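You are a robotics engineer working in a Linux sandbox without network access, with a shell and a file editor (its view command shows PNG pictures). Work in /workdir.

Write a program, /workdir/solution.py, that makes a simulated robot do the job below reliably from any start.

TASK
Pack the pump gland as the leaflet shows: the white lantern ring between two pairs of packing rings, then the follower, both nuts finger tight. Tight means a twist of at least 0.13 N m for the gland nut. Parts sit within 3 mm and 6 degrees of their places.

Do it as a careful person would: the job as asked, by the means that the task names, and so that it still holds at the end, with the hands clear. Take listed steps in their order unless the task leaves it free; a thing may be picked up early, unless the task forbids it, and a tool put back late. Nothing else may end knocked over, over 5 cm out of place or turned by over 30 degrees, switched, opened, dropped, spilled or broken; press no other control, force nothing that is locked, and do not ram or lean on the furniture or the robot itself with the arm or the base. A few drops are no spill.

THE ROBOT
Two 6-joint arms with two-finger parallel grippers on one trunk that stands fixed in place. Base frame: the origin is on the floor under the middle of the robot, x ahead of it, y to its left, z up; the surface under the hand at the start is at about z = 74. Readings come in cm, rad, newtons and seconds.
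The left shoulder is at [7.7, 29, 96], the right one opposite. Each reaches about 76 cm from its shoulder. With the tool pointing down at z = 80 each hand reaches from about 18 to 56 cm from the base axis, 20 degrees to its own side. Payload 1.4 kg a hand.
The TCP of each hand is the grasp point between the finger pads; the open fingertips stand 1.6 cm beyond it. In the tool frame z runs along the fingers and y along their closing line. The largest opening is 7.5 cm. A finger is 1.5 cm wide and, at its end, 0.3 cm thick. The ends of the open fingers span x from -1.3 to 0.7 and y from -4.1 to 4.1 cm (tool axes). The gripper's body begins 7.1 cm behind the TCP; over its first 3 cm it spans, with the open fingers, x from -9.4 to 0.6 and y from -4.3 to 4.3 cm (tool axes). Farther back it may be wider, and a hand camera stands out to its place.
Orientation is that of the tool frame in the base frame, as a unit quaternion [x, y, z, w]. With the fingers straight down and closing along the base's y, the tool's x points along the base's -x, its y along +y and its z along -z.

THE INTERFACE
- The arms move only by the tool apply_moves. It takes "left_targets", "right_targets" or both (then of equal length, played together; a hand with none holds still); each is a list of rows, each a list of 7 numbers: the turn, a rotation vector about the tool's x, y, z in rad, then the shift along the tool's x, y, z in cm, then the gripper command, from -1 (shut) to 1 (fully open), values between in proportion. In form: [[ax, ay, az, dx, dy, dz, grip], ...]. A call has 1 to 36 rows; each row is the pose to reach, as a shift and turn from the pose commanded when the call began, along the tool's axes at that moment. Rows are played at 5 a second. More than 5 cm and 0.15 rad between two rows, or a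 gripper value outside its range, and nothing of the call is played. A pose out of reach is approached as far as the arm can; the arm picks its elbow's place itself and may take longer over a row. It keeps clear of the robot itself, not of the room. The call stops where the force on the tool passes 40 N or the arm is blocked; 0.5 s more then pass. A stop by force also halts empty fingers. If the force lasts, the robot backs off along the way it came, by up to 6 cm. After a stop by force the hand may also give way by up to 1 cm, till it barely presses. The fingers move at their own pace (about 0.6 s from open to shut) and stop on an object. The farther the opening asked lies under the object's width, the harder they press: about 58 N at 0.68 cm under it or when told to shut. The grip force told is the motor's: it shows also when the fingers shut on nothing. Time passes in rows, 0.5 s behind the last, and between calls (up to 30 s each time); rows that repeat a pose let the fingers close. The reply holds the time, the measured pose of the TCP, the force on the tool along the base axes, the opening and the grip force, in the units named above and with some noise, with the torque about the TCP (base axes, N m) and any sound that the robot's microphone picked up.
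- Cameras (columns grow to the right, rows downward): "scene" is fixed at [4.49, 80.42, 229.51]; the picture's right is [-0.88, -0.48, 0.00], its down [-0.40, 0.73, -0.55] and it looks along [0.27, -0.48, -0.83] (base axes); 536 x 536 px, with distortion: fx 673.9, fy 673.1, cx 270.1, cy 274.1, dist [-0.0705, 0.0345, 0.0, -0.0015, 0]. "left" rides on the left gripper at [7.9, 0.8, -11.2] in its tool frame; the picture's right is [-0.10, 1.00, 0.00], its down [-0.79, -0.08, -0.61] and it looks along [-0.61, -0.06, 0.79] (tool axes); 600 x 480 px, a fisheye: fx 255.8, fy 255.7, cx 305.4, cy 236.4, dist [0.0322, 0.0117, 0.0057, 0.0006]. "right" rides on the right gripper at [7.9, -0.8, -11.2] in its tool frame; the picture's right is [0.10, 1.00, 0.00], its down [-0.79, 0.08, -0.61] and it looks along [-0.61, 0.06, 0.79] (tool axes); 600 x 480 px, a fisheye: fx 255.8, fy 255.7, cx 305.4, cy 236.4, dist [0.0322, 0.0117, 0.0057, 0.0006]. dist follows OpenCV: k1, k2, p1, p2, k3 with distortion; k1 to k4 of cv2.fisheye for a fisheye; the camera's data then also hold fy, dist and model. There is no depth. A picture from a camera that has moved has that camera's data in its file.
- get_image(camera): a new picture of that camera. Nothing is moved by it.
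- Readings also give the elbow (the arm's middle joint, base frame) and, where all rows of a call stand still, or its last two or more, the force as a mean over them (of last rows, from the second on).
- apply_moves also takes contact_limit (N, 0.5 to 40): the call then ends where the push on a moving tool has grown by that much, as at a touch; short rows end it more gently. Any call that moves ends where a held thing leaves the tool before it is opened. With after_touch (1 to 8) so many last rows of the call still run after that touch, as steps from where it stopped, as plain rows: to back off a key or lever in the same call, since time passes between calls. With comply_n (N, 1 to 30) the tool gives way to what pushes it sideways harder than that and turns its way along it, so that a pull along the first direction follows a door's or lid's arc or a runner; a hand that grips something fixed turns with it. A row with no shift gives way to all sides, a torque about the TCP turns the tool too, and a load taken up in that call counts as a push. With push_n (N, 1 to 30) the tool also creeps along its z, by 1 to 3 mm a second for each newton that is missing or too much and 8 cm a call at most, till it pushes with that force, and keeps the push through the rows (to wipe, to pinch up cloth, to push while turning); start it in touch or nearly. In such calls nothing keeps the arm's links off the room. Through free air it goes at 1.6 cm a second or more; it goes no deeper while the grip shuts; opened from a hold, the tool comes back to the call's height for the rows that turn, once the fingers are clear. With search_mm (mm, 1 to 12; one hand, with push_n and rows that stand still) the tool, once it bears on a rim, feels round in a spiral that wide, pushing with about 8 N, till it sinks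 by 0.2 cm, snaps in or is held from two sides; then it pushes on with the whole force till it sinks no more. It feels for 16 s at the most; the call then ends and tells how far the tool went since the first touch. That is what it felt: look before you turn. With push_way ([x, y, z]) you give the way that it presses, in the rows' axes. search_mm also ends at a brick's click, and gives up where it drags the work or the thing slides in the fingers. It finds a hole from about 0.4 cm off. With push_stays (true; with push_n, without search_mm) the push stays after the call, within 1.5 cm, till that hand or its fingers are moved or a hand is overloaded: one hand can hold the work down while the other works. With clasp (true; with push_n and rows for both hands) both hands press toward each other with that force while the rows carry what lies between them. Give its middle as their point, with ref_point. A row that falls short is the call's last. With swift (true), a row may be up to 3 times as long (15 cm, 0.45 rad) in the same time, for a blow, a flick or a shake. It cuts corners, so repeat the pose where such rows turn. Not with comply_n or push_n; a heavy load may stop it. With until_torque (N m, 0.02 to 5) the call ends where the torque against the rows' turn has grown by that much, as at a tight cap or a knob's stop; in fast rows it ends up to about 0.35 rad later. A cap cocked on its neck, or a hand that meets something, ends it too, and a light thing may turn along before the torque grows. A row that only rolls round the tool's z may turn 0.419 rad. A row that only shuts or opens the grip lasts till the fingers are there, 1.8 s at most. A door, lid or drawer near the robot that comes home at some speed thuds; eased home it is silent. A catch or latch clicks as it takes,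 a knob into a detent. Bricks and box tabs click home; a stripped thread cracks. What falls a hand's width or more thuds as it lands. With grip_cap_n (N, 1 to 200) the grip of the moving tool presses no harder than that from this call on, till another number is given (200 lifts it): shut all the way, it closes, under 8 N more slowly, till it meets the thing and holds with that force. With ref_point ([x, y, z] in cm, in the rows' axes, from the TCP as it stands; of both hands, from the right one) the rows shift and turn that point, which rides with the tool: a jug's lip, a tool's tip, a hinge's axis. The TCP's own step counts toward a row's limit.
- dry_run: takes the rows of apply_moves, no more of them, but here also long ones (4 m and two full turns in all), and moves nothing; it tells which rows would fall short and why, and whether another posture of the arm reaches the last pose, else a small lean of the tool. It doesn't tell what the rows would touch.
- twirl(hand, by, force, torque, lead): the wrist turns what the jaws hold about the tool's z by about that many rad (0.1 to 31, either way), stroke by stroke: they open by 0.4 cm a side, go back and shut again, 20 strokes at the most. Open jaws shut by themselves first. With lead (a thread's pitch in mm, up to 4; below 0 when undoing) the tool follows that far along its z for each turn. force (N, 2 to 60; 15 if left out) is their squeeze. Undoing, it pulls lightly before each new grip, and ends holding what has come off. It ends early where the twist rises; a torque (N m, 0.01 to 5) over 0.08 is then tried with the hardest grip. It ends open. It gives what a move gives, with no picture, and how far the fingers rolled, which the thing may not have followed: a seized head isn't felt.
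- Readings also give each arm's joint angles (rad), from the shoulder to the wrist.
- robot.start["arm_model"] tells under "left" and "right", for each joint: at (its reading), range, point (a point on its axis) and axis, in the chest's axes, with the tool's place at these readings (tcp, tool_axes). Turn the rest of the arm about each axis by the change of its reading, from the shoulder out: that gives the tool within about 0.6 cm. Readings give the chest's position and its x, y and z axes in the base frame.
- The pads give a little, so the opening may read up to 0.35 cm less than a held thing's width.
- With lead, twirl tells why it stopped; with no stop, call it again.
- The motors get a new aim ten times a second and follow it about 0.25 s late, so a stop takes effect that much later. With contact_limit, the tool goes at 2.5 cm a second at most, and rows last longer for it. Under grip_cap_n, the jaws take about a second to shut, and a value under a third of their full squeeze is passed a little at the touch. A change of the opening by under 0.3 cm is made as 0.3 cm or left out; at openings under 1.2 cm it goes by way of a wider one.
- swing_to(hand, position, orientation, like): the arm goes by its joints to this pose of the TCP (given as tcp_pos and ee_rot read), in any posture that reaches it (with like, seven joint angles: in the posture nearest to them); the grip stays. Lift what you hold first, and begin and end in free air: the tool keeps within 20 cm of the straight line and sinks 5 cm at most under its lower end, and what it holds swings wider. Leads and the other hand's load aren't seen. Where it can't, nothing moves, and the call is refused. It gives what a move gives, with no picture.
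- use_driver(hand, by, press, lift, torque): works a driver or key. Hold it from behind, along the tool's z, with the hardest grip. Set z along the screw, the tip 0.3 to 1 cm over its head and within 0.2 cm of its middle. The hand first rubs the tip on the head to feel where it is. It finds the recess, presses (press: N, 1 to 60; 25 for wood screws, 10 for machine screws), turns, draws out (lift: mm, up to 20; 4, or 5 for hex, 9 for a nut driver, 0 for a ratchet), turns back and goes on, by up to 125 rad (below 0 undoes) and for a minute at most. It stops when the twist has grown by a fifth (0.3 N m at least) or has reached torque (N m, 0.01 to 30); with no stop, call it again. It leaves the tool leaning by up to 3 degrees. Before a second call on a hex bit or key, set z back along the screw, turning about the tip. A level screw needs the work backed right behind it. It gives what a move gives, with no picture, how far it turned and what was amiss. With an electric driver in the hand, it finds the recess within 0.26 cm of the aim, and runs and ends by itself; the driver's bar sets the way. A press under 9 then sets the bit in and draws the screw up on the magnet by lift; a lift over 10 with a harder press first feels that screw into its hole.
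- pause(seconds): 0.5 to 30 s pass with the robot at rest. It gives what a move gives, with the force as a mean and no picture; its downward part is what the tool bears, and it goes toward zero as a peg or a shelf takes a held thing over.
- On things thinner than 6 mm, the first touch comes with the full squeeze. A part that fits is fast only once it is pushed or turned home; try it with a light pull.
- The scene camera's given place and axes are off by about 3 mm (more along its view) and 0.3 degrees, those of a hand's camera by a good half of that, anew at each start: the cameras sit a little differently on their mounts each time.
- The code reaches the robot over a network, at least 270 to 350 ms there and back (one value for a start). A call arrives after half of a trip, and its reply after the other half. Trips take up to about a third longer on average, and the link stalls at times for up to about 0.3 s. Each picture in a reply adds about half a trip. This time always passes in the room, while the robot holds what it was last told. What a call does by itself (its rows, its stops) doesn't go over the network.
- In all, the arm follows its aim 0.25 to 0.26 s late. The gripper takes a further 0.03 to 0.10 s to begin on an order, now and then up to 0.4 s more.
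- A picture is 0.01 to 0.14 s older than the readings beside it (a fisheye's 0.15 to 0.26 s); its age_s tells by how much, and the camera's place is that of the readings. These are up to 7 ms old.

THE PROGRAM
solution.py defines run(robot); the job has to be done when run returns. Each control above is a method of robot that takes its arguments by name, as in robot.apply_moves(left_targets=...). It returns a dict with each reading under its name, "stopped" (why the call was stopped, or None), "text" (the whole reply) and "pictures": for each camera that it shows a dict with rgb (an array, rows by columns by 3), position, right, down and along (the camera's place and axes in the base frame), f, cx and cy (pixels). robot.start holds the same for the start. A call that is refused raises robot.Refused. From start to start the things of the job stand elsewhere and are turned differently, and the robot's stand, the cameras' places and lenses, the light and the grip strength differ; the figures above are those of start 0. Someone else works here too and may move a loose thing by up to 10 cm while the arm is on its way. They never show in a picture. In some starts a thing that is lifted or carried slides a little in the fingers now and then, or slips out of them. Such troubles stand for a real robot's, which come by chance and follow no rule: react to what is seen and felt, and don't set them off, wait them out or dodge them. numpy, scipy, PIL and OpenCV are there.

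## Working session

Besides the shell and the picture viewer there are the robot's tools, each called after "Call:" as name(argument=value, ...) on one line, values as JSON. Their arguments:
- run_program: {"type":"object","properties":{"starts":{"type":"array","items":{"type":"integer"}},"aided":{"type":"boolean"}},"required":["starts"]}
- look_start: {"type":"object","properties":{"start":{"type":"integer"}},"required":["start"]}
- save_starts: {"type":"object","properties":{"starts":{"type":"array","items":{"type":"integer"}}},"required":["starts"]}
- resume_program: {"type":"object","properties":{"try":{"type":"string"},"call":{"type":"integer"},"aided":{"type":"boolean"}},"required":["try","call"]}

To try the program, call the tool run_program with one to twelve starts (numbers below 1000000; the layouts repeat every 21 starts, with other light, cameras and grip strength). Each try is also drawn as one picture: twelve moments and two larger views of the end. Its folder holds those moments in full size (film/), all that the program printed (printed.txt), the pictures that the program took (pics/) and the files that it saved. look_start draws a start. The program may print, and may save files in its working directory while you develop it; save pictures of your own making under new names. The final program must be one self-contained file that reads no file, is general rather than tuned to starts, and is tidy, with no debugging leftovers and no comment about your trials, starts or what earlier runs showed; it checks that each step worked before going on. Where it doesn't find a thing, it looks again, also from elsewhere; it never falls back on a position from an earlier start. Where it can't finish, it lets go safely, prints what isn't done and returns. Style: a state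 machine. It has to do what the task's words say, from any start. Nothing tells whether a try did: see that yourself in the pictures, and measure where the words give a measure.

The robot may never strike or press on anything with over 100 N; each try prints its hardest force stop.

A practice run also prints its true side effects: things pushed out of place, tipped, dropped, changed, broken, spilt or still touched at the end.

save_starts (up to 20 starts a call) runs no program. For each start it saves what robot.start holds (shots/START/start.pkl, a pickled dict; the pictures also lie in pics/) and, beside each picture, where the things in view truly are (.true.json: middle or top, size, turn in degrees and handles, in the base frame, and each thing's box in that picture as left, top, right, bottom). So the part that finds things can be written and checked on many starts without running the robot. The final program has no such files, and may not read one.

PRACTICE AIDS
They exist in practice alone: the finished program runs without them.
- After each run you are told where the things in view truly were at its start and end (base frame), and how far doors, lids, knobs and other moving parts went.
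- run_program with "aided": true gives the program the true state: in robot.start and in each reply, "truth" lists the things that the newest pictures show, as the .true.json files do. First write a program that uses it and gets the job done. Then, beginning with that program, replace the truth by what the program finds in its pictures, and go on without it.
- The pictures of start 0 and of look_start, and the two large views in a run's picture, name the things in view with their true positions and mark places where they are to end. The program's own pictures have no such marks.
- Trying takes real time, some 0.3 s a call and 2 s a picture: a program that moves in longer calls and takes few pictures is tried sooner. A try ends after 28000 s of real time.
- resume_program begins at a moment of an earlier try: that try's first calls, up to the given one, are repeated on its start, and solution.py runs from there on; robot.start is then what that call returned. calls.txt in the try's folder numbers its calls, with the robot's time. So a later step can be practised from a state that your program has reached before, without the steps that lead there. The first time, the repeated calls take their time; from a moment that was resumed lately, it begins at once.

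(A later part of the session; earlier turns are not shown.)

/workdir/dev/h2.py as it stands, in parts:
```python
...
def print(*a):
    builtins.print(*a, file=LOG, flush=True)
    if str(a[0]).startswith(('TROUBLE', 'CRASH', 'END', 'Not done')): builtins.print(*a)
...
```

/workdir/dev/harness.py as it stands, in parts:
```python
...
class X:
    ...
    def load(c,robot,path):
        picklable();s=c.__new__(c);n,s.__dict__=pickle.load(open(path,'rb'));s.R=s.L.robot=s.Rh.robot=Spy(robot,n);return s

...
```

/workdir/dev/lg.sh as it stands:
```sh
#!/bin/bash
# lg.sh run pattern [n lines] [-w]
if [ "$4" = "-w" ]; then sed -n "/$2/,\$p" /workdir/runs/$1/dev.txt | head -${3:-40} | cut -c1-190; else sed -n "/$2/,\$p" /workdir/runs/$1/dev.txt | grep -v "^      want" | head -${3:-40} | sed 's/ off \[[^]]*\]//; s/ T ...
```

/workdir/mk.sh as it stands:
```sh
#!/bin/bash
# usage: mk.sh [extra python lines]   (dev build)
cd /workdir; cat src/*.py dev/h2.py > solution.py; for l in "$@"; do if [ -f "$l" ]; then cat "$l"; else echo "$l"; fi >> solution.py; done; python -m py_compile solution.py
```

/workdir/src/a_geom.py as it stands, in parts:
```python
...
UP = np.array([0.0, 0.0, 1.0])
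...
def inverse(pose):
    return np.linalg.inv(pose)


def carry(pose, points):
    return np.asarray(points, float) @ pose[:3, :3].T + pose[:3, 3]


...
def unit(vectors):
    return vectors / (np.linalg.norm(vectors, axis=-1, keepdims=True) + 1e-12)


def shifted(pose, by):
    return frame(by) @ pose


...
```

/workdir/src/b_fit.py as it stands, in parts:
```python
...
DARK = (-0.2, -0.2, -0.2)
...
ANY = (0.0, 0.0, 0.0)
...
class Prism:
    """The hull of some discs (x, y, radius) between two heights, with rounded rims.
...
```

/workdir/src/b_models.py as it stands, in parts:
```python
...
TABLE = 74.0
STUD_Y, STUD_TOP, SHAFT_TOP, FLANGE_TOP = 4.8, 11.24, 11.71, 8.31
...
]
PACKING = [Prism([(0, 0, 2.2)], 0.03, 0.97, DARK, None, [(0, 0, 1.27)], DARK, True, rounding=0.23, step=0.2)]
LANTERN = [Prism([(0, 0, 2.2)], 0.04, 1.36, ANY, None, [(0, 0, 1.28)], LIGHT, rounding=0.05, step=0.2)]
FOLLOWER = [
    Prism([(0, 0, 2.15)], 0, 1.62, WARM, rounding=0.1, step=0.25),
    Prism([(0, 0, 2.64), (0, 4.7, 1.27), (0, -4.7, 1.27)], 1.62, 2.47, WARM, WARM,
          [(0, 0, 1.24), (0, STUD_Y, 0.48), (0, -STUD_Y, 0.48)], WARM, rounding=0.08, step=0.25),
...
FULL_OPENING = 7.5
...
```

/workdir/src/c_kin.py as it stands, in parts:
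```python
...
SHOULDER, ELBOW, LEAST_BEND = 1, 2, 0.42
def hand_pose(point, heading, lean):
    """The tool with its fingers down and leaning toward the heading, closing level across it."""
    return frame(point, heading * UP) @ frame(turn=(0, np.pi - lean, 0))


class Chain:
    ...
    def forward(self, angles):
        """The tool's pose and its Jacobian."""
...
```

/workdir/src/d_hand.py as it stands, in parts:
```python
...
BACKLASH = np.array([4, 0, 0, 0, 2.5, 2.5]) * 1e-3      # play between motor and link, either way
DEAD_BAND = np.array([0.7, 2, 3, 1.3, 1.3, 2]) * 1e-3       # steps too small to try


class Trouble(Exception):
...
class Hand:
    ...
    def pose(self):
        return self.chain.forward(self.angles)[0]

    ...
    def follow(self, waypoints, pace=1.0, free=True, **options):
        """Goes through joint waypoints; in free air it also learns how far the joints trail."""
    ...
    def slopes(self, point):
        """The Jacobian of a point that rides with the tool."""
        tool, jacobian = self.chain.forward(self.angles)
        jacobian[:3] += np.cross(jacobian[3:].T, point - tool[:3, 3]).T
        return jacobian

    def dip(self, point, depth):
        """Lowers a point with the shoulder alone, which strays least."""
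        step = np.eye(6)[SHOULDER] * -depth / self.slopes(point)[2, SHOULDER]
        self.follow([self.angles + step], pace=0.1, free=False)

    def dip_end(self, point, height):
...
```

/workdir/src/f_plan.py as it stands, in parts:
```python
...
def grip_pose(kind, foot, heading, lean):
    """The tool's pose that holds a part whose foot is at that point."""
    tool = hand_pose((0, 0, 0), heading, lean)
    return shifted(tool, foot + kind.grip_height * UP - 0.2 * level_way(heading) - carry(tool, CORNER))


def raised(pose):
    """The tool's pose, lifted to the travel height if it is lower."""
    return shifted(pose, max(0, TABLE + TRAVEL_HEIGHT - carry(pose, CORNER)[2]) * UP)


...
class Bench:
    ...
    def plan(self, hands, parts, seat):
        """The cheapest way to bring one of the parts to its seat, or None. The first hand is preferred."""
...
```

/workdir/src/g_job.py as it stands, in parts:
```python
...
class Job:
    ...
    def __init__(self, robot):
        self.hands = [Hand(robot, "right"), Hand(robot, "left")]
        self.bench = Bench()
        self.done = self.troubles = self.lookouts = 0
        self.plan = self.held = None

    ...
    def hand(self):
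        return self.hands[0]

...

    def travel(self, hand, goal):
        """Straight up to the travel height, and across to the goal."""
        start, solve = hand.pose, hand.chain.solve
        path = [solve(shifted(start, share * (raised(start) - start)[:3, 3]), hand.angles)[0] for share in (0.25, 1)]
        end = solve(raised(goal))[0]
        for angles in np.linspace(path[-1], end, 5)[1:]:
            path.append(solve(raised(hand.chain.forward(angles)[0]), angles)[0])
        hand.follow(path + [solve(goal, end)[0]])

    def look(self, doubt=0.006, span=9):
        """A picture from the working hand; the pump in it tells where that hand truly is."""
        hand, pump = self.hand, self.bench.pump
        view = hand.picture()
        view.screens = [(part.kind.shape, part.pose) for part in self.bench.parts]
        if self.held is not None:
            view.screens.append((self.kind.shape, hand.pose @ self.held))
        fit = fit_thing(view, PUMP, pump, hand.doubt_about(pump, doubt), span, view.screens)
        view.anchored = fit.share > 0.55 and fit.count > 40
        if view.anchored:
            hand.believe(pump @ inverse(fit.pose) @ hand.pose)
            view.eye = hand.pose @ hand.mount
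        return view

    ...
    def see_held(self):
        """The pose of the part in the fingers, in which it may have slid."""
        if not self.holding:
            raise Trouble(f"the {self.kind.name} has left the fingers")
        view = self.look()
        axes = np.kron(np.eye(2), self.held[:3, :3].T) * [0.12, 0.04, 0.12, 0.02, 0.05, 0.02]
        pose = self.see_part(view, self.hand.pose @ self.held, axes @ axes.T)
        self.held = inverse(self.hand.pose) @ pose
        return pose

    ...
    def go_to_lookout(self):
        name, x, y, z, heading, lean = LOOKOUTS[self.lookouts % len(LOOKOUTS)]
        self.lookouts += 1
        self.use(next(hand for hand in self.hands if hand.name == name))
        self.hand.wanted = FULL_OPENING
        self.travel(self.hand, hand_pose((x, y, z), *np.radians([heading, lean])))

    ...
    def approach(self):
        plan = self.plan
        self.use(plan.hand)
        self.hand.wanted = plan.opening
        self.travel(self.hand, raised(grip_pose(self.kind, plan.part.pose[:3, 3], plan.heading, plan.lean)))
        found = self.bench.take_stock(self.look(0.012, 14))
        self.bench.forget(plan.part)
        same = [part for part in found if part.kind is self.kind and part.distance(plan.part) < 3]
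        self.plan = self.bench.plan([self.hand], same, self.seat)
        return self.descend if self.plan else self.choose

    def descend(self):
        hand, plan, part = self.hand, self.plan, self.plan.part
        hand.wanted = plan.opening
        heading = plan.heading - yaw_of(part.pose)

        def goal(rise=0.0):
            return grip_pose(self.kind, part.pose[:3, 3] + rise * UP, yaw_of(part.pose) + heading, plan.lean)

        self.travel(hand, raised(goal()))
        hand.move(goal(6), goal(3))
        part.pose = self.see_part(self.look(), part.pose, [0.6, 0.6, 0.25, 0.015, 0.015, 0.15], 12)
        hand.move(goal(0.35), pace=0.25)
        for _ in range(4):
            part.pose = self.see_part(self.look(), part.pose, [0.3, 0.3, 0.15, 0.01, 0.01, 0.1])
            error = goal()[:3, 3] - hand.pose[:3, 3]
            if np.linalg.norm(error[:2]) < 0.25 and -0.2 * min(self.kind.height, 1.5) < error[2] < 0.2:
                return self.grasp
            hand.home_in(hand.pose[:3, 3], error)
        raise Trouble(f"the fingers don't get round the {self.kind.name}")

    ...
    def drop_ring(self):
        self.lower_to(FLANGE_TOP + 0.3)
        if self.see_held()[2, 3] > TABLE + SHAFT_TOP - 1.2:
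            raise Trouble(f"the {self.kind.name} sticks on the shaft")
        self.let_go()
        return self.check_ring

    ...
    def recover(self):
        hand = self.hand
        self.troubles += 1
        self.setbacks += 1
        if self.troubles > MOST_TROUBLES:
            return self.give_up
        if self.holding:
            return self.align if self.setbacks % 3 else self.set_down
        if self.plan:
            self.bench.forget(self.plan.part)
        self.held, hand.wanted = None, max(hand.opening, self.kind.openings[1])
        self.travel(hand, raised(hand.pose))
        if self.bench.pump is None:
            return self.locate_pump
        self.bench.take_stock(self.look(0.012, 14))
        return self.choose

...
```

Call:
run_program(starts=[1,3,6,19], aided=true)

```text
start 1: the program ran to its end; ended at 62 s after 33 calls; force stops 0; side effects: gl ring2 is still touched; picture: runs/014_start1/film.png
truly, at the start (base frame, cm): packing ring middle [46.4, 2.6, 74.5], turned -64.0 degrees; packing ring middle [43.0, 10.2, 74.5], turned -92.0 degrees; lantern ring middle [57.3, 14.7, 74.7], turned -71.0 degrees; packing ring middle [64.5, 12.5, 74.5], turned -74.0 degrees; packing ring middle [49.1, 21.6, 74.5], turned -57.0 degrees; gland follower middle [58.0, -32.4, 75.3], turned -116.0 degrees; gland nut middle [45.9, -23.5, 74.5], turned -65.0 degrees; gland nut middle [40.0, -39.8, 74.5], turned -52.0 degrees
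truly, at the end (base frame, cm): packing ring middle [46.4, 2.6, 74.5], turned -64.0 degrees; packing ring middle [53.9, -9.9, 86.0], turned -101.0 degrees; lantern ring middle [57.3, 14.7, 74.7], turned -71.0 degrees; packing ring middle [64.5, 12.5, 74.5], turned -74.0 degrees; packing ring middle [49.1, 21.6, 74.5], turned -57.0 degrees; gland follower middle [58.0, -32.4, 75.3], turned -116.0 degrees; gland nut middle [45.9, -23.5, 74.5], turned -65.0 degrees; gland nut middle [40.0, -39.8, 74.5], turned -52.0 degrees; leaflet middle [79.0, -19.7, 87.3], turned -78.0 degrees
TROUBLE thread_shaft 0 33 the packing ring didn't go over the shaft
CRASH Traceback (most recent call last):
  File "solution.py", line 1443, in run
    try: state = state()
                 ~~~~~^^
  File "solution.py", line 1300, in recover
    self.setbacks += 1
    ^^^^^^^^^^^^^
AttributeError: 'Job' object has no attribute 'setbacks'

END done 0 t 61.1 pump (array([53.95, -9.59]), np.float64(0.5))

start 3: the program ran to its end; ended at 56 s after 29 calls; force stops 0; side effects: gl ring2 is still touched; gl ring2 does not stay where it was left; picture: runs/014_start3/film.png
truly, at the start (base frame, cm): packing ring middle [46.0, 3.8, 74.5], turned -67.0 degrees; packing ring middle [43.2, 19.6, 74.5], turned -119.0 degrees; lantern ring middle [56.3, 10.5, 74.7], turned -79.0 degrees; packing ring middle [63.5, 1.7, 74.5], turned -88.0 degrees; packing ring middle [55.8, 20.0, 74.5], turned -61.0 degrees; gland follower middle [64.2, -34.6, 75.3], turned -83.0 degrees; gland nut middle [48.5, -20.6, 74.5], turned -125.0 degrees; gland nut middle [41.2, -35.9, 74.5], turned -62.0 degrees
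truly, at the end (base frame, cm): packing ring middle [46.0, 3.8, 74.5], turned -67.0 degrees; packing ring middle [53.9, -10.0, 86.1], turned -143.0 degrees; lantern ring middle [56.3, 10.5, 74.7], turned -79.0 degrees; packing ring middle [63.5, 1.7, 74.5], turned -88.0 degrees; packing ring middle [55.8, 20.0, 74.5], turned -61.0 degrees; gland follower middle [64.2, -34.6, 75.3], turned -83.0 degrees; gland nut middle [48.5, -20.6, 74.5], turned -125.0 degrees; gland nut middle [41.2, -35.9, 74.5], turned -62.0 degrees; leaflet middle [79.5, -19.1, 87.3], turned -91.0 degrees
TROUBLE thread_shaft 0 29 the packing ring didn't go over the shaft
CRASH Traceback (most recent call last):
  File "solution.py", line 1443, in run
    try: state = state()
                 ~~~~~^^
  File "solution.py", line 1300, in recover
    self.setbacks += 1
    ^^^^^^^^^^^^^
AttributeError: 'Job' object has no attribute 'setbacks'

END done 0 t 55.1 pump (array([ 53.7 , -10.58]), np.float64(-2.2))

start 6: the program ran to its end; ended at 61 s after 31 calls; force stops 0; side effects: gl ring2 is still touched; gl ring2 does not stay where it was left; picture: runs/014_start6/film.png
truly, at the start (base frame, cm): packing ring middle [47.7, 7.3, 74.5], turned -102.0 degrees; packing ring middle [41.2, 14.7, 74.5], turned -90.0 degrees; lantern ring middle [64.9, 16.8, 74.7], turned -111.0 degrees; packing ring middle [54.3, 11.1, 74.5], turned -88.0 degrees; packing ring middle [55.9, 23.1, 74.5], turned -75.0 degrees; gland follower middle [65.8, -26.2, 75.3], turned -80.0 degrees; gland nut middle [46.0, -33.7, 74.5], turned -71.0 degrees; gland nut middle [50.9, -34.4, 74.5], turned -101.0 degrees
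truly, at the end (base frame, cm): packing ring middle [47.7, 7.3, 74.5], turned -102.0 degrees; packing ring middle [54.1, -10.0, 86.0], turned -99.0 degrees; lantern ring middle [64.9, 16.8, 74.7], turned -111.0 degrees; packing ring middle [54.3, 11.1, 74.5], turned -88.0 degrees; packing ring middle [55.9, 23.1, 74.5], turned -75.0 degrees; gland follower middle [65.8, -26.2, 75.3], turned -80.0 degrees; gland nut middle [46.0, -33.7, 74.5], turned -71.0 degrees; gland nut middle [50.9, -34.4, 74.5], turned -101.0 degrees; leaflet middle [81.7, -1.6, 87.3], turned -91.0 degrees
TROUBLE thread_shaft 0 31 the packing ring didn't go over the shaft
CRASH Traceback (most recent call last):
  File "solution.py", line 1443, in run
    try: state = state()
                 ~~~~~^^
  File "solution.py", line 1300, in recover
    self.setbacks += 1
    ^^^^^^^^^^^^^
AttributeError: 'Job' object has no attribute 'setbacks'

END done 0 t 60.5 pump (array([ 54.17, -10.43]), np.float64(-0.6))

start 19: the program ran to its end; ended at 399 s after 225 calls; force stops 0; side effects: gl follower is still touched; picture: runs/014_start19/film.png
truly, at the start (base frame, cm): packing ring middle [51.1, -0.7, 74.5], turned -86.0 degrees; packing ring middle [39.2, 0.9, 74.5], turned -124.0 degrees; lantern ring middle [45.6, -7.5, 74.7], turned -103.0 degrees; packing ring middle [62.6, 1.3, 74.5], turned -102.0 degrees; packing ring middle [44.4, 9.9, 74.5], turned -113.0 degrees; gland follower middle [58.9, -41.3, 75.3], turned -81.0 degrees; gland nut middle [55.9, -30.5, 74.5], turned -117.0 degrees; gland nut middle [41.6, -37.2, 74.5], turned -86.0 degrees
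truly, at the end (base frame, cm): packing ring middle [54.0, -20.0, 80.3], turned -109.0 degrees; packing ring middle [54.0, -20.0, 76.9], turned -156.0 degrees; lantern ring middle [54.0, -20.0, 79.1], turned -148.0 degrees; packing ring middle [54.0, -20.0, 81.3], turned -117.0 degrees; packing ring middle [54.0, -20.0, 77.9], turned -148.0 degrees; gland follower middle [40.7, -37.0, 76.4], turned -40.0 degrees; gland nut middle [55.9, -30.5, 74.5], turned -117.0 degrees; gland nut middle [41.6, -37.2, 74.5], turned -86.0 degrees; leaflet middle [80.2, -17.0, 87.3], turned -84.0 degrees
TROUBLE descend 1 41 the packing ring isn't where it should be
TROUBLE drop_ring 4 138 the packing ring isn't where it should be
TROUBLE drop_ring 4 148 the packing ring isn't where it should be
TROUBLE drop_ring 4 156 the packing ring isn't where it should be
TROUBLE descend 6 225 the nut isn't where it should be
Not done: nut, nut
END done 6 t 397.8 pump (array([ 53.77, -19.68]), np.float64(0.5))
```

```bash
cd /workdir && sed -i 's/self.done = self.troubles = self.lookouts = 0/self.done = self.troubles = self.setbacks = self.lookouts = 0/' src/g_job.py; for s in 1 3 6; do dev/lg.sh 014_start$s "== align done 0" 60 -w | grep -v "^   #" | sed 's/ lag.*//; s/ off \[[^]]*\]//' | sed '/TROUBLE/q' | tail -12; done
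```

```text
   @27 pump 0.89/291 jump [-0.1  -0.18  0.01] corner [-0.18  0.03 12.35]
      part 0.71/68 [-0.06 -0.09 12.03] tilt [ 1.  -0.5] yaw -10.6 inhand [ 0.83 -0.01  1.95] TRUE [53.9, -10.0, 86.6] -101.0 2
      want [0, -2, 0, -2, 4, 0] miss [0, -2, 2, 3, -2, 0] trail [1, -28, 2, -25, 16, 0]
      want [0, -2, 0, 4, -1, -1] miss [0, -3, -2, -1, -1, -1] trail [0, -1, -2, 19, 2, 0]
      want [0, -3, 0, -2, -1, -1] miss [0, -2, 0, -2, -1, -1] trail [0, -29, 0, -28, 0, 0]
   @31 pump 0.88/295 jump [-0.02 -0.01 -0.01] corner [-0.14  0.11 12.34]
      part 0.72/68 [-0.01 -0.01 12.02] tilt [ 0.8 -0.9] yaw -10.4 inhand [ 0.82 -0.01  1.95] TRUE [53.9, -9.9, 86.6] -101.0 2
== thread_shaft done 0 call 31 t 58
      want [0, 28, 0, 0, 0, 0] miss [0, 18, -12, 17, 0, 0] trail [2, 46, -12, 17, 2, 0]
   @33 pump 0.86/289 jump [ 0.02 -0.01  0.25] corner [-0.12  0.09 11.75]
      part 1.00/64 [ 0.   -0.02 11.44] tilt [-0.2 -0.1] yaw -10.4 inhand [ 0.82 -0.01  1.94] TRUE [53.9, -9.9, 86.0] -101.0 0
TROUBLE thread_shaft 0 33 the packing ring didn't go over the shaft
   @23 pump 0.86/298 jump [0.35 0.28 0.03] corner [ 0.11  0.36 12.94]
      part 0.86/70 [ 0.21  0.28 12.64] tilt [0.1 0.2] yaw -23.3 inhand [0.86 0.   1.9 ] TRUE [54.2, -9.7, 87.2] -143.0 0
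      want [5, 9, 0, -8, -3, 0] miss [5, 2, 1, 1, -3, 0] trail [7, 25, 1, -21, -16, 2]
      want [5, 2, 0, 2, -3, 0] miss [5, -3, 0, -8, -3, 0] trail [10, 22, 0, 11, -17, 0]
      want [5, -3, 0, -8, -3, 0] miss [3, 2, -3, 6, 4, 0] trail [12, -21, -3, -14, -12, 0]
   @27 pump 0.86/294 jump [-0.2  -0.09 -0.21] corner [-0.1  -0.05 12.4 ]
      part 0.70/70 [-0.   -0.13 12.1 ] tilt [0.1 0.2] yaw -23.8 inhand [0.86 0.01 1.91] TRUE [54.0, -10.1, 86.7] -143.0 0
== thread_shaft done 0 call 27 t 52
      want [0, 29, 0, 0, 0, 0] miss [0, 16, 2, 0, 0, 0] trail [0, 39, 2, 0, -3, 0]
   @29 pump 0.88/286 jump [ 0.   -0.01  0.12] corner [-0.16 -0.01 11.81]
      part 0.95/64 [-0.05 -0.08 11.51] tilt [ 0.6 -0.2] yaw -23.8 inhand [0.86 0.02 1.91] TRUE [53.9, -10.0, 86.1] -143.0 1
TROUBLE thread_shaft 0 29 the packing ring didn't go over the shaft
   @25 pump 0.85/292 jump [ 0.06 -0.07  0.16] corner [ 0.08 -0.07 12.7 ]
      part 0.83/60 [ 0.18 -0.15 12.4 ] tilt [ 4. -3.] yaw -9.5 inhand [ 0.86 -0.    1.91] TRUE [54.1, -10.1, 87.0] -99.0 5
      want [1, 2, 0, 6, 4, 3] miss [-1, 4, 2, -1, 3, 3] trail [2, 2, 2, 15, 15, 18]
      want [-1, 5, 0, 0, 5, 2] miss [-1, 3, -2, 0, 3, 2] trail [0, 28, -2, 0, 16, 2]
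      want [0, 2, 0, -1, 3, 2] miss [0, 2, 2, -1, 1, 2] trail [2, 0, 2, -19, 15, 0]
   @29 pump 0.86/293 jump [ 0.07  0.11 -0.11] corner [ 0.04  0.09 12.58]
      part 0.85/59 [ 0.13  0.01 12.28] tilt [ 4.2 -3.4] yaw -9.4 inhand [ 0.85 -0.    1.9 ] TRUE [54.1, -9.9, 86.9] -99.0 6
== thread_shaft done 0 call 29 t 57
      want [0, 32, 0, 0, 0, 0] miss [0, 17, -2, 8, 0, 0] trail [0, 45, -2, 8, 4, 0]
   @31 pump 0.86/281 jump [ 0.02 -0.05  0.05] corner [ 0.05  0.05 11.75]
      part 0.93/59 [ 0.15 -0.04 11.44] tilt [ 4.4 -3.4] yaw -9.4 inhand [ 0.85 -0.01  1.91] TRUE [54.1, -10.0, 86.0] -99.0 6
TROUBLE thread_shaft 0 31 the packing ring didn't go over the shaft
```

```bash
cd /workdir && dev/lg.sh 014_start19 "== drop_ring done 4" 175 | grep -v "^   #.*rows [45] " | grep -v "^== \(choose\|approach\)"
```

```text
== drop_ring done 4 call 136 t 242
   #137 t245 r rows 6 F [0.0, -0.6, 2.0] w 4.29 26.6  
   @138 pump 0.66/309 jump [-0.07 -0.02 -0.15] corner [-0.14 -0.04  8.71]
      part 0.52/24 [-0.31 -0.02  8.43] tilt [-7.  -0.7] yaw -18.3 inhand [1.07 0.06 1.67] TRUE [53.9, -20.0, 83.1] -120.0 0
TROUBLE drop_ring 4 138 the packing ring isn't where it should be
== recover done 4 call 138 t 245
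== align done 4 call 138 t 245
   #139 t249 r rows 13 F [1.5, -0.4, 3.6] w 4.29 26.4  
   @140 pump 0.85/326 jump [-0.03  0.06  0.11] corner [-0.26  0.08 13.7 ]
      part 0.86/58 [-0.11  0.1  13.49] tilt [0.7 0. ] yaw -17.8 inhand [ 0.8  -0.    1.86] TRUE [53.8, -19.9, 88.1] -119.0 1
   #141 t252 r rows 6 F [-3.6, -1.0, 0.2] w 4.29 26.2  
   @144 pump 0.83/317 jump [-0.   -0.02 -0.01] corner [-0.03 -0.08 12.31]
      part 0.97/58 [ 0.13 -0.06 12.09] tilt [1.6 0.3] yaw -18.1 inhand [ 0.8  -0.01  1.87] TRUE [54.1, -20.0, 86.7] -120.0 1
== thread_shaft done 4 call 144 t 256
   #145 t259 r rows 8 F [-2.3, 0.0, 2.4] w 4.29 26.5  
   @146 pump 0.76/315 jump [0.09 0.04 0.1 ] corner [-0.12 -0.07 11.07]
      part 0.97/58 [ 0.03 -0.04 10.85] tilt [2.1 0.2] yaw -18.1 inhand [0.8  0.   1.86] TRUE [54.0, -20.0, 85.4] -120.0 2
== drop_ring done 4 call 146 t 259
   #147 t261 r rows 6 F [0.0, -0.2, 2.8] w 4.29 26.4  
   @148 pump 0.70/311 jump [-0.07 -0.08 -0.17] corner [-0.14 -0.05  8.78]
      part 0.57/29 [-0.6  -0.19  8.49] tilt [-9.2 -2.2] yaw -18.3 inhand [ 1.29 -0.04  1.43] TRUE [53.9, -20.0, 83.1] -120.0 0
TROUBLE drop_ring 4 148 the packing ring isn't where it should be
== recover done 4 call 148 t 261
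== align done 4 call 148 t 261
   #149 t265 r rows 12 F [-0.7, 0.0, 3.8] w 4.29 26.3  
   @150 pump 0.85/330 jump [-0.04 -0.    0.13] corner [-0.44 -0.11 13.76]
      part 0.86/58 [-0.29 -0.07 13.55] tilt [0.3 0. ] yaw -17.9 inhand [0.8  0.01 1.85] TRUE [53.6, -20.1, 88.1] -120.0 0
   #151 t268 r rows 6 F [-2.6, -0.9, 1.5] w 4.29 26.0  
   @152 pump 0.81/317 jump [-0.01  0.   -0.07] corner [-0.02 -0.01 12.49]
      part 0.88/58 [ 0.14  0.02 12.27] tilt [0.6 0.2] yaw -18.0 inhand [ 0.8  -0.    1.86] TRUE [54.1, -20.0, 86.8] -120.0 0
== thread_shaft done 4 call 152 t 268
   #153 t272 r rows 8 F [-3.5, -1.3, 2.7] w 4.29 26.1  
   @154 pump 0.74/331 jump [0.06 0.01 0.07] corner [-0.14 -0.04 10.78]
      part 1.00/40 [ 0.02  0.01 10.56] tilt [1.8 0.3] yaw -18.0 inhand [0.8  0.01 1.87] TRUE [54.0, -20.0, 85.1] -120.0 2
== drop_ring done 4 call 154 t 272
   #155 t274 r rows 6 F [0.2, -1.1, 2.5] w 4.29 26.0  
   @156 pump 0.69/309 jump [ 0.02  0.01 -0.04] corner [-0.1  -0.03  8.7 ]
      part 0.64/23 [-0.23 -0.03  8.4 ] tilt [-7.9 -1. ] yaw -18.1 inhand [1.05 0.03 1.71] TRUE [54.0, -20.0, 83.1] -120.0 0
TROUBLE drop_ring 4 156 the packing ring isn't where it should be
== recover done 4 call 156 t 274
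== set_down done 4 call 156 t 274
   #157 t279 r rows 18 F [0.3, -0.7, 4.3] w 4.29 26.5  
   @158 pump 0.62/176 jump [ 0.08 -0.07 -0.04] corner [-16.3   -0.54   3.77]
   #159 t283 r rows 8 F [-0.1, -0.2, 6.6] w 4.29 26.5  
   #160 t284 r rows 2 F [0.1, -0.4, 2.6] w 5.78 0.2  
   #161 t288 r rows 13 F [-5.5, -1.2, -1.6] w 6.18 0.2  
   @162 pump 0.90/336 jump [-0.14 -0.07  0.25] corner [-16.22  -0.22  15.45]
== descend done 4 call 162 t 288 right packing ring cost 4.8 at [ 38.38 -19.88  73.93] head 15 lean 35 open 6.2 seat 12
   #163 t292 r rows 9 F [-4.5, -3.1, -0.8] w 6.18 0.1  
   #164 t295 r rows 8 F [0.2, -0.8, 4.1] w 6.18 0.0  
   @165 pump 0.61/152 jump [ 0.03  0.14 -0.06] corner [-15.61   0.02   2.91]
      part 0.77/101 [-15.48  -0.09  -0.06] tilt [-0.4 -0.1] yaw -0.1 inhand [ 2.36 -0.15  4.1 ] TRUE [38.6, -20.1, 74.5] -114.0 0
   #166 t298 r rows 6 F [1.9, 1.8, 2.8] w 6.18 0.1  
   @167 pump 0.80/60 jump [-0.01 -0.14 -0.06] corner [-15.62  -0.26   0.54]
      part 0.74/94 [-15.49  -0.05  -0.01] tilt [-0.4 -0. ] yaw -0.1 inhand [0.92 0.17 2.15] TRUE [38.6, -20.1, 74.5] -114.0 0
   @171 pump 0.77/60 jump [-0.06  0.04 -0.05] corner [-15.7   -0.05   0.19]
      part 0.71/93 [-15.5   -0.08  -0.01] tilt [-0.3  0. ] yaw -0.1 inhand [ 0.72 -0.08  1.87] TRUE [38.6, -20.1, 74.5] -114.0 0
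== grasp done 4 call 171 t 303
   #172 t306 r rows 2 F [0.7, 0.8, -0.2] w 4.29 26.8  
   @173 pump 0.88/66 jump [-0.02 -0.01  0.01] corner [-15.72  -0.06   0.2 ]
      part 0.71/76 [-15.55  -0.01  -0.01] tilt [-0.2  0.1] yaw -0.2 inhand [0.73 0.01 1.87] TRUE [38.6, -20.0, 74.5] -114.0 0
== align done 4 call 173 t 306
   #174 t310 r rows 14 F [0.6, 1.0, 3.7] w 4.29 26.3  
   @175 pump 0.77/332 jump [-0.   -0.1   0.03] corner [-0.11 -0.16 14.16]
      part 0.97/76 [ 0.11 -0.1  13.93] tilt [-0.   0.1] yaw -3.1 inhand [0.69 0.01 1.92] TRUE [54.0, -20.1, 88.5] -117.0 0
   #176 t314 r rows 7 F [-4.5, -1.4, 1.6] w 4.29 26.1  
   @179 pump 0.80/317 jump [-0.02  0.19 -0.04] corner [-0.07  0.14 12.51]
      part 0.89/76 [ 0.18  0.2  12.26] tilt [1.  0.2] yaw -2.6 inhand [0.67 0.01 1.95] TRUE [54.1, -19.8, 86.8] -117.0 1
   @183 pump 0.81/316 jump [ 0.01 -0.08 -0.1 ] corner [-0.08 -0.08 12.46]
      part 0.86/76 [ 0.18 -0.02 12.2 ] tilt [1.1 0.2] yaw -3.0 inhand [0.67 0.01 1.96] TRUE [54.0, -20.1, 86.8] -117.0 2
== thread_shaft done 4 call 183 t 323
   #184 t326 r rows 8 F [-3.4, -0.5, 0.9] w 4.29 26.4  
   @185 pump 0.79/313 jump [0.01 0.01 0.04] corner [-0.16 -0.05 10.76]
      part 0.84/50 [ 0.08  0.01 10.52] tilt [2.1 0.3] yaw -2.9 inhand [0.67 0.02 1.93] TRUE [54.0, -20.0, 85.1] -117.0 2
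== drop_ring done 4 call 185 t 326
   #186 t329 r rows 6 F [3.0, 0.3, 1.6] w 4.29 25.9  
   @187 pump 0.80/302 jump [0.02 0.04 0.01] corner [-0.17 -0.05  8.94]
      part 0.69/52 [-0.94 -0.27  8.94] tilt [-6.1 -1.4] yaw -3.0 inhand [ 1.41 -0.06  1.14] TRUE [53.9, -20.0, 83.3] -117.0 0
   #188 t331 r rows 2 F [1.8, 0.0, 0.7] w 5.78 0.1  
== check_ring done 4 call 188 t 331
   @189 pump 0.76/327 jump [-0.02 -0.   -0.02] corner [-0.19 -0.03  8.92]
      MOUTH 1.00/30 [('p', 80.3), ('p', 76.9), ('l', 79.1), ('p', 81.3), ('p', 77.9)]
   #190 t337 r rows 20 F [-11.7, 1.1, -3.2] w 7.48 0.1  
   @191 pump 0.00/0 jump [0. 0. 0.] corner [  4.63 -21.13  15.58]
== descend done 5 call 191 t 337 right follower cost 11.8 at [ 58.67 -41.02  73.75] head -52 lean 35 open 7.5 seat 287
   #192 t342 r rows 8 F [2.7, 0.3, 1.0] w 7.48 0.0  
   #193 t344 r rows 7 F [-0.2, -0.5, 2.7] w 7.48 0.1  
   @194 pump 0.00/4 jump [0. 0. 0.] corner [  4.81 -21.16   4.22]
      part 0.82/236 [  4.71 -21.35   0.12] tilt [0.7 0.4] yaw 9.4 inhand [ 3.05 -0.21  5.  ] TRUE [58.9, -41.3, 75.3] -81.0 0
   #195 t347 r rows 6 F [0.0, 1.5, 3.7] w 7.48 0.0  
   @196 pump 0.00/4 jump [0. 0. 0.] corner [  4.64 -21.1    1.62]
      part 0.76/242 [  4.69 -21.16   0.21] tilt [1.  0.3] yaw 9.9 inhand [ 1.49 -0.01  2.8 ] TRUE [58.9, -41.3, 75.3] -81.0 0
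   @200 pump 0.00/4 jump [0. 0. 0.] corner [  4.68 -20.95   1.3 ]
      part 0.79/242 [  4.69 -21.12   0.23] tilt [1.1 0.3] yaw 10.2 inhand [ 1.25 -0.11  2.55] TRUE [58.9, -41.3, 75.3] -81.0 0
== grasp done 5 call 200 t 353
   #201 t356 r rows 2 F [-2.5, 0.0, 2.9] w 5.18 26.5  
   @202 pump 0.00/3 jump [0. 0. 0.] corner [  4.59 -21.19   1.23]
      part 0.78/219 [  4.58 -21.24   0.12] tilt [1.7 0.8] yaw 21.8 inhand [ 1.35 -0.03  2.53] TRUE [58.8, -41.3, 75.3] -69.0 0
== align done 5 call 202 t 356
   #203 t361 r rows 18 F [8.7, 4.3, -3.3] w 5.18 26.3  
   @204 pump 0.83/223 jump [-0.17  0.31 -0.26] corner [-0.8   0.92 13.22]
      part 0.78/219 [-0.8   0.86 12.09] tilt [ 1.7 -0.4] yaw 0.6 inhand [ 1.34 -0.02  2.56] TRUE [53.2, -19.2, 87.3] -90.0 1
   @206 pump 0.89/250 jump [ 0.04 -0.27  0.05] corner [-0.16  0.15 13.52]
      part 0.80/218 [-0.14  0.08 12.38] tilt [ 0.4 -0.7] yaw -0.3 inhand [ 1.33 -0.01  2.58] TRUE [53.9, -20.0, 87.6] -91.0 1
   #208 t368 r rows 6 F [9.9, 2.8, -3.2] w 5.18 26.6  
   #209 t370 r rows 6 F [7.3, 2.9, -4.7] w 5.18 26.9  
   @210 pump 0.85/216 jump [ 0.06  0.01 -0.07] corner [-0.09  0.13 12.14]
      part 0.79/219 [-0.08  0.05 11.  ] tilt [ 0.9 -0.4] yaw -0.5 inhand [ 1.33 -0.01  2.58] TRUE [53.9, -20.0, 86.2] -91.0 1
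== thread_shaft done 5 call 210 t 370
   #211 t373 r rows 6 F [0.2, -0.6, -1.4] w 5.18 26.8  
   @212 pump 0.88/195 jump [ 0.06 -0.    0.11] corner [-0.08  0.11 11.13]
      part 0.77/218 [-0.08  0.04 10.  ] tilt [ 1.2 -0.3] yaw -0.4 inhand [ 1.34 -0.02  2.57] TRUE [53.9, -20.0, 85.3] -91.0 1
== thread_studs done 5 call 212 t 373
   @214 pump 0.77/193 jump [-0.02  0.02 -0.24] corner [-0.1   0.08  9.63]
      part 0.82/168 [-0.08 -0.05  8.49] tilt [0.7 1.3] yaw -0.2 inhand [ 1.29 -0.02  2.61] TRUE [53.9, -20.0, 83.8] -90.0 1
   @216 pump 0.74/190 jump [-0.02  0.03  0.17] corner [-0.1   0.11  9.31]
      part 0.89/150 [-0.07 -0.03  8.16] tilt [0.5 1.4] yaw 0.3 inhand [ 1.29 -0.01  2.62] TRUE [53.9, -20.0, 83.4] -90.0 1
== seat_follower done 5 call 216 t 378
   @218 pump 0.73/192 jump [ 0.1  -0.03  0.06] corner [-0.07  0.08  8.98]
      part 0.90/139 [-0.02 -0.02  7.82] tilt [-0.  -0.4] yaw 0.5 inhand [ 1.3  -0.    2.63] TRUE [54.0, -20.0, 83.1] -90.0 1
   #220 t385 r rows 2 F [-6.5, -3.1, -0.1] w 6.67 0.0  
   #221 t390 r rows 17 F [6.5, 0.5, -2.9] w 5.18 27.1  
   @222 pump 0.90/350 jump [ 0.1  -0.19  0.4 ] corner [-14.2  -16.98  14.89]
== descend done 6 call 222 t 390 right nut cost 5.9 at [ 41.33 -36.96  73.91] head -25 lean 35 open 3.5 seat 78
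   #223 t395 r rows 9 F [4.5, -1.6, -3.4] w 5.18 26.4  
   #224 t398 r rows 8 F [-0.1, 1.4, 0.2] w 5.18 26.6  
   @225 pump 0.63/319 jump [ 0.09 -0.03 -0.13] corner [-13.58 -16.95   2.47]
      part 0.16/129 [-12.76 -16.39  -0.36] tilt [-0.4  0.7] yaw 53.5 inhand [1.84 0.9  4.25] TRUE [41.6, -37.2, 74.5] -86.0 3
TROUBLE descend 6 225 the nut isn't where it should be
== recover done 6 call 225 t 398
== give_up done 6 call 225 t 398
Not done: nut, nut
END done 6 t 397.8 pump (array([ 53.77, -19.68]), np.float64(0.5))
```

```bash
cd /workdir && cat > tmp/c1.py <<'E'
exec(open('/workdir/dev/lib.py').read())
import collections
R=collections.defaultdict(list)
NM={'PACKING':('packing ring',.5),'LANTERN':('lantern ring',.7),'FOLLOWER':('gland follower',1.3),'NUT':('gland nut',.5)}
for pat in sys.argv[1:]:
  for f in sorted(glob.glob(f'runs/{pat}/v_*.pkl')):
    d=pickle.load(open(f,'rb'))
    if d['state'] not in('align',) or len(d['fits'])<2 or not d['truth']: continue
    s=int(f.split('start')[1].split('/')[0]);true=np.array([54,-20 if s%21==19 else -10,74.])
    k=d['fits'][1];nm,hh=NM[k[0][0]]
    if k[2]<.62 or d['fits'][0][2]<.6: continue
    P=inverse(d['extra']['pump'])@d['eye']@k[1];eye=(inverse(d['extra']['pump'])@d['eye'])[:3,3]
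    t=max((t for t in d['truth'] if t['name']==nm),key=lambda t:t['centre'][2],default=None)
    if t is None: continue
    e=carry(P,(0,0,hh))-(np.array(t['centre'])-true);ray=unit(P[:3,3]-eye);side=unit(np.cross(UP,ray));up=np.cross(ray,side)
    if np.linalg.norm(e)<1: R[nm,s,d['extra']['hand']].append([e@ray,e@side,e@up,e@np.cross(side,UP)])
for k in sorted(R): A=np.array(R[k]);print(k,len(A),'ray,side,up,fwd',A.mean(0),A.std(0))
E
python tmp/c1.py '012_*' '013_*' '014_*'
```

```text
('gland follower', 19, 'right') 12 ray,side,up,fwd [-0.08  0.01  0.05 -0.04] [0.03 0.02 0.02 0.03]
('lantern ring', 3, 'left') 4 ray,side,up,fwd [ 0.11 -0.01 -0.01  0.1 ] [0.02 0.03 0.03 0.01]
('lantern ring', 19, 'right') 6 ray,side,up,fwd [0.2  0.01 0.02 0.19] [0.11 0.03 0.04 0.11]
('packing ring', 1, 'left') 8 ray,side,up,fwd [ 0.08 -0.   -0.04  0.06] [0.04 0.03 0.03 0.04]
('packing ring', 3, 'left') 16 ray,side,up,fwd [ 0.09  0.01 -0.04  0.08] [0.03 0.03 0.03 0.03]
('packing ring', 3, 'right') 3 ray,side,up,fwd [ 0.02 -0.   -0.    0.02] [0.01 0.02 0.03 0.  ]
('packing ring', 6, 'left') 15 ray,side,up,fwd [ 0.11  0.01 -0.03  0.09] [0.05 0.04 0.03 0.04]
('packing ring', 19, 'right') 32 ray,side,up,fwd [ 0.14 -0.   -0.01  0.13] [0.04 0.03 0.03 0.04]
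```

```bash
cd /workdir && python - <<'E'
p='src/b_models.py';s=open(p).read()
s=s.replace("PACKING = [Prism([(0, 0, 2.2)], 0.03, 0.97, DARK, None, [(0, 0, 1.27)]","PACKING = [Prism([(0, 0, 2.183)], 0.03, 0.97, DARK, None, [(0, 0, 1.26)]")
s=s.replace("LANTERN = [Prism([(0, 0, 2.2)], 0.04, 1.36, ANY, None, [(0, 0, 1.28)]","LANTERN = [Prism([(0, 0, 2.177)], 0.04, 1.36, ANY, None, [(0, 0, 1.27)]")
s=s.replace("Prism([(0, 0, 2.15)], 0, 1.62","Prism([(0, 0, 2.16)], 0, 1.62").replace("[(0, 0, 2.64), (0, 4.7, 1.27), (0, -4.7, 1.27)]","[(0, 0, 2.65), (0, 4.72, 1.275), (0, -4.72, 1.275)]")
open(p,'w').write(s)

p='src/d_hand.py';s=open(p).read()
s=s.replace('''        """Lowers a point with the shoulder alone, which strays least."""
        step = np.eye(6)[SHOULDER] * -depth / self.slopes(point)[2, SHOULDER]
        self.follow([self.angles + step], pace=0.1, free=False)
''','''        """Lowers a point with the shoulder alone, which strays least, and then stirs it with the wrist."""
        shoulder, _, nod, sway = np.eye(6)[SHOULDER:SHOULDER + 4]
        low = self.angles - shoulder * depth / self.slopes(point)[2, SHOULDER]
        self.follow([low + STIR * way for way in (0, nod, -nod, sway - nod, nod - sway, 0)], pace=0.1, free=False)
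''')
s=s.replace("# steps too small to try\n","# steps too small to try\nSTIR = 0.012\n")
open(p,'w').write(s)

p='src/g_job.py';s=open(p).read()
a=s.index("    def travel(");b=s.index("    def look(")
s=s[:a]+'''    def rise(self, hand):
        """Straight up to the travel height."""
        start = hand.pose
        lift = (raised(start) - start)[:3, 3]
        if lift[2] > 1.5:
            hand.follow([hand.chain.solve(shifted(start, share * lift), hand.angles)[0] for share in (0.2, 0.5, 1)])

    def travel(self, hand, goal, opening=None):
        """Up, and across to the goal with the fingers at an opening."""
        self.rise(hand)
        hand.wanted = opening or hand.wanted
        solve, path = hand.chain.solve, []
        end = solve(raised(goal))[0]
        for angles in np.linspace(hand.angles, end, 5)[1:]:
            path.append(solve(raised(hand.chain.forward(angles)[0]), angles)[0])
        hand.follow(path + [solve(goal, end)[0]])

'''+s[b:]
s=s.replace("""        self.hand.wanted = FULL_OPENING
        self.travel(self.hand, hand_pose((x, y, z), *np.radians([heading, lean])))""","""        self.travel(self.hand, hand_pose((x, y, z), *np.radians([heading, lean])), FULL_OPENING)""")
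s=s.replace("""        self.hand.wanted = plan.opening
        self.travel(self.hand, raised(grip_pose(self.kind, plan.part.pose[:3, 3], plan.heading, plan.lean)))""","""        self.travel(self.hand, raised(grip_pose(self.kind, plan.part.pose[:3, 3], plan.heading, plan.lean)), plan.opening)""")
s=s.replace("""        hand.wanted = plan.opening
        heading = plan""","""        heading = plan""")
s=s.replace("self.travel(hand, raised(goal()))","self.travel(hand, raised(goal()), plan.opening)")
s=s.replace("""        if self.see_held()[2, 3] > TABLE + SHAFT_TOP - 1.2:
""","""        self.look()
        if not self.holding or (self.hand.pose @ self.held)[2, 3] > TABLE + SHAFT_TOP - 1.2:
""")
s=s.replace("""        if not self.holding or (self.hand.pose @ self.held)[2, 3] > TABLE + SHAFT_TOP - 1.2:
""","""        if (self.hand.pose @ self.held)[2, 3] > TABLE + SHAFT_TOP - 1.2:
""")
s=s.replace("        self.travel(hand, raised(hand.pose))\n","        self.rise(hand)\n")
open(p,'w').write(s)
E
./mk.sh "MOST_TROUBLES=4"
```

```text
(no output)
```

Call:
run_program(starts=[1,3,6,19], aided=true)

```text
start 1: the program ran to its end; ended at 554 s after 274 calls; force stops 0; side effects: none; picture: runs/015_start1/film.png
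truly, at the start (base frame, cm): packing ring middle [46.4, 2.6, 74.5], turned -64.0 degrees; packing ring middle [43.0, 10.2, 74.5], turned -92.0 degrees; lantern ring middle [57.3, 14.7, 74.7], turned -71.0 degrees; packing ring middle [64.5, 12.5, 74.5], turned -74.0 degrees; packing ring middle [49.1, 21.6, 74.5], turned -57.0 degrees; gland follower middle [58.0, -32.4, 75.3], turned -116.0 degrees; gland nut middle [45.9, -23.5, 74.5], turned -65.0 degrees; gland nut middle [40.0, -39.8, 74.5], turned -52.0 degrees
truly, at the end (base frame, cm): packing ring middle [54.0, -10.0, 81.3], turned -98.0 degrees; gland follower middle [54.0, -10.0, 83.1], turned -91.0 degrees; gland nut middle [45.9, -23.5, 74.5], turned -65.0 degrees; gland nut middle [54.0, -5.2, 85.1], turned -93.0 degrees; leaflet middle [79.0, -19.7, 87.3], turned -78.0 degrees
TROUBLE descend 2 70 the lantern ring isn't where it should be
END done 6 t 553.0 pump (array([54.06, -9.63]), np.float64(0.7))

start 3: the program ran to its end; ended at 453 s after 223 calls; force stops 0; side effects: none; picture: runs/015_start3/film.png
truly, at the start (base frame, cm): packing ring middle [46.0, 3.8, 74.5], turned -67.0 degrees; packing ring middle [43.2, 19.6, 74.5], turned -119.0 degrees; lantern ring middle [56.3, 10.5, 74.7], turned -79.0 degrees; packing ring middle [63.5, 1.7, 74.5], turned -88.0 degrees; packing ring middle [55.8, 20.0, 74.5], turned -61.0 degrees; gland follower middle [64.2, -34.6, 75.3], turned -83.0 degrees; gland nut middle [48.5, -20.6, 74.5], turned -125.0 degrees; gland nut middle [41.2, -35.9, 74.5], turned -62.0 degrees
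truly, at the end (base frame, cm): packing ring middle [54.0, -10.0, 81.3], turned -98.0 degrees; gland follower middle [64.2, -34.6, 75.3], turned -83.0 degrees; gland nut middle [48.5, -20.6, 74.5], turned -125.0 degrees; gland nut middle [41.2, -35.9, 74.5], turned -62.0 degrees
TROUBLE descend 5 174 the follower isn't where it should be
Not done: follower, nut, nut
END done 5 t 452.4 pump (array([ 53.76, -10.64]), np.float64(-1.9))

start 6: the program ran to its end; ended at 387 s after 220 calls; force stops 0; side effects: gl follower is still touched; picture: runs/015_start6/film.png
truly, at the start (base frame, cm): packing ring middle [47.7, 7.3, 74.5], turned -102.0 degrees; packing ring middle [41.2, 14.7, 74.5], turned -90.0 degrees; lantern ring middle [64.9, 16.8, 74.7], turned -111.0 degrees; packing ring middle [54.3, 11.1, 74.5], turned -88.0 degrees; packing ring middle [55.9, 23.1, 74.5], turned -75.0 degrees; gland follower middle [65.8, -26.2, 75.3], turned -80.0 degrees; gland nut middle [46.0, -33.7, 74.5], turned -71.0 degrees; gland nut middle [50.9, -34.4, 74.5], turned -101.0 degrees
truly, at the end (base frame, cm): packing ring middle [54.0, -10.0, 81.3], turned -107.0 degrees; gland follower middle [53.5, -10.5, 87.4], turned -92.0 degrees; gland nut middle [46.0, -33.7, 74.5], turned -71.0 degrees; gland nut middle [50.9, -34.4, 74.5], turned -101.0 degrees; leaflet middle [81.7, -1.6, 87.3], turned -91.0 degrees
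TROUBLE thread_shaft 2 95 the lantern ring didn't go over the shaft
TROUBLE descend 4 148 the packing ring isn't where it should be
TROUBLE align 5 214 the follower isn't where it should be
TROUBLE align 5 217 the follower isn't where it should be
TROUBLE align 5 220 the follower isn't where it should be
Not done: follower, nut, nut
END done 5 t 386.8 pump (array([ 54.14, -10.4 ]), np.float64(-0.9))

start 19: the program ran to its end; ended at 555 s after 263 calls; force stops 0; side effects: none; picture: runs/015_start19/film.png
truly, at the start (base frame, cm): packing ring middle [51.1, -0.7, 74.5], turned -86.0 degrees; packing ring middle [39.2, 0.9, 74.5], turned -124.0 degrees; lantern ring middle [45.6, -7.5, 74.7], turned -103.0 degrees; packing ring middle [62.6, 1.3, 74.5], turned -102.0 degrees; packing ring middle [44.4, 9.9, 74.5], turned -113.0 degrees; gland follower middle [58.9, -41.3, 75.3], turned -81.0 degrees; gland nut middle [55.9, -30.5, 74.5], turned -117.0 degrees; gland nut middle [41.6, -37.2, 74.5], turned -86.0 degrees
truly, at the end (base frame, cm): packing ring middle [54.0, -20.0, 77.9], turned -104.0 degrees; packing ring middle [54.0, -20.0, 76.9], turned -150.0 degrees; lantern ring middle [54.0, -20.0, 79.1], turned -146.0 degrees; packing ring middle [54.0, -20.0, 81.3], turned -121.0 degrees; packing ring middle [54.0, -20.0, 80.3], turned -148.0 degrees; gland follower middle [54.0, -20.0, 83.1], turned -91.0 degrees; gland nut middle [55.9, -30.5, 74.5], turned -117.0 degrees; gland nut middle [54.0, -15.2, 85.0], turned 18.0 degrees; leaflet middle [80.2, -17.0, 87.3], turned -84.0 degrees
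TROUBLE descend 0 12 the packing ring isn't where it should be
END done 6 t 554.7 pump (array([ 53.65, -19.77]), np.float64(0.5))
```

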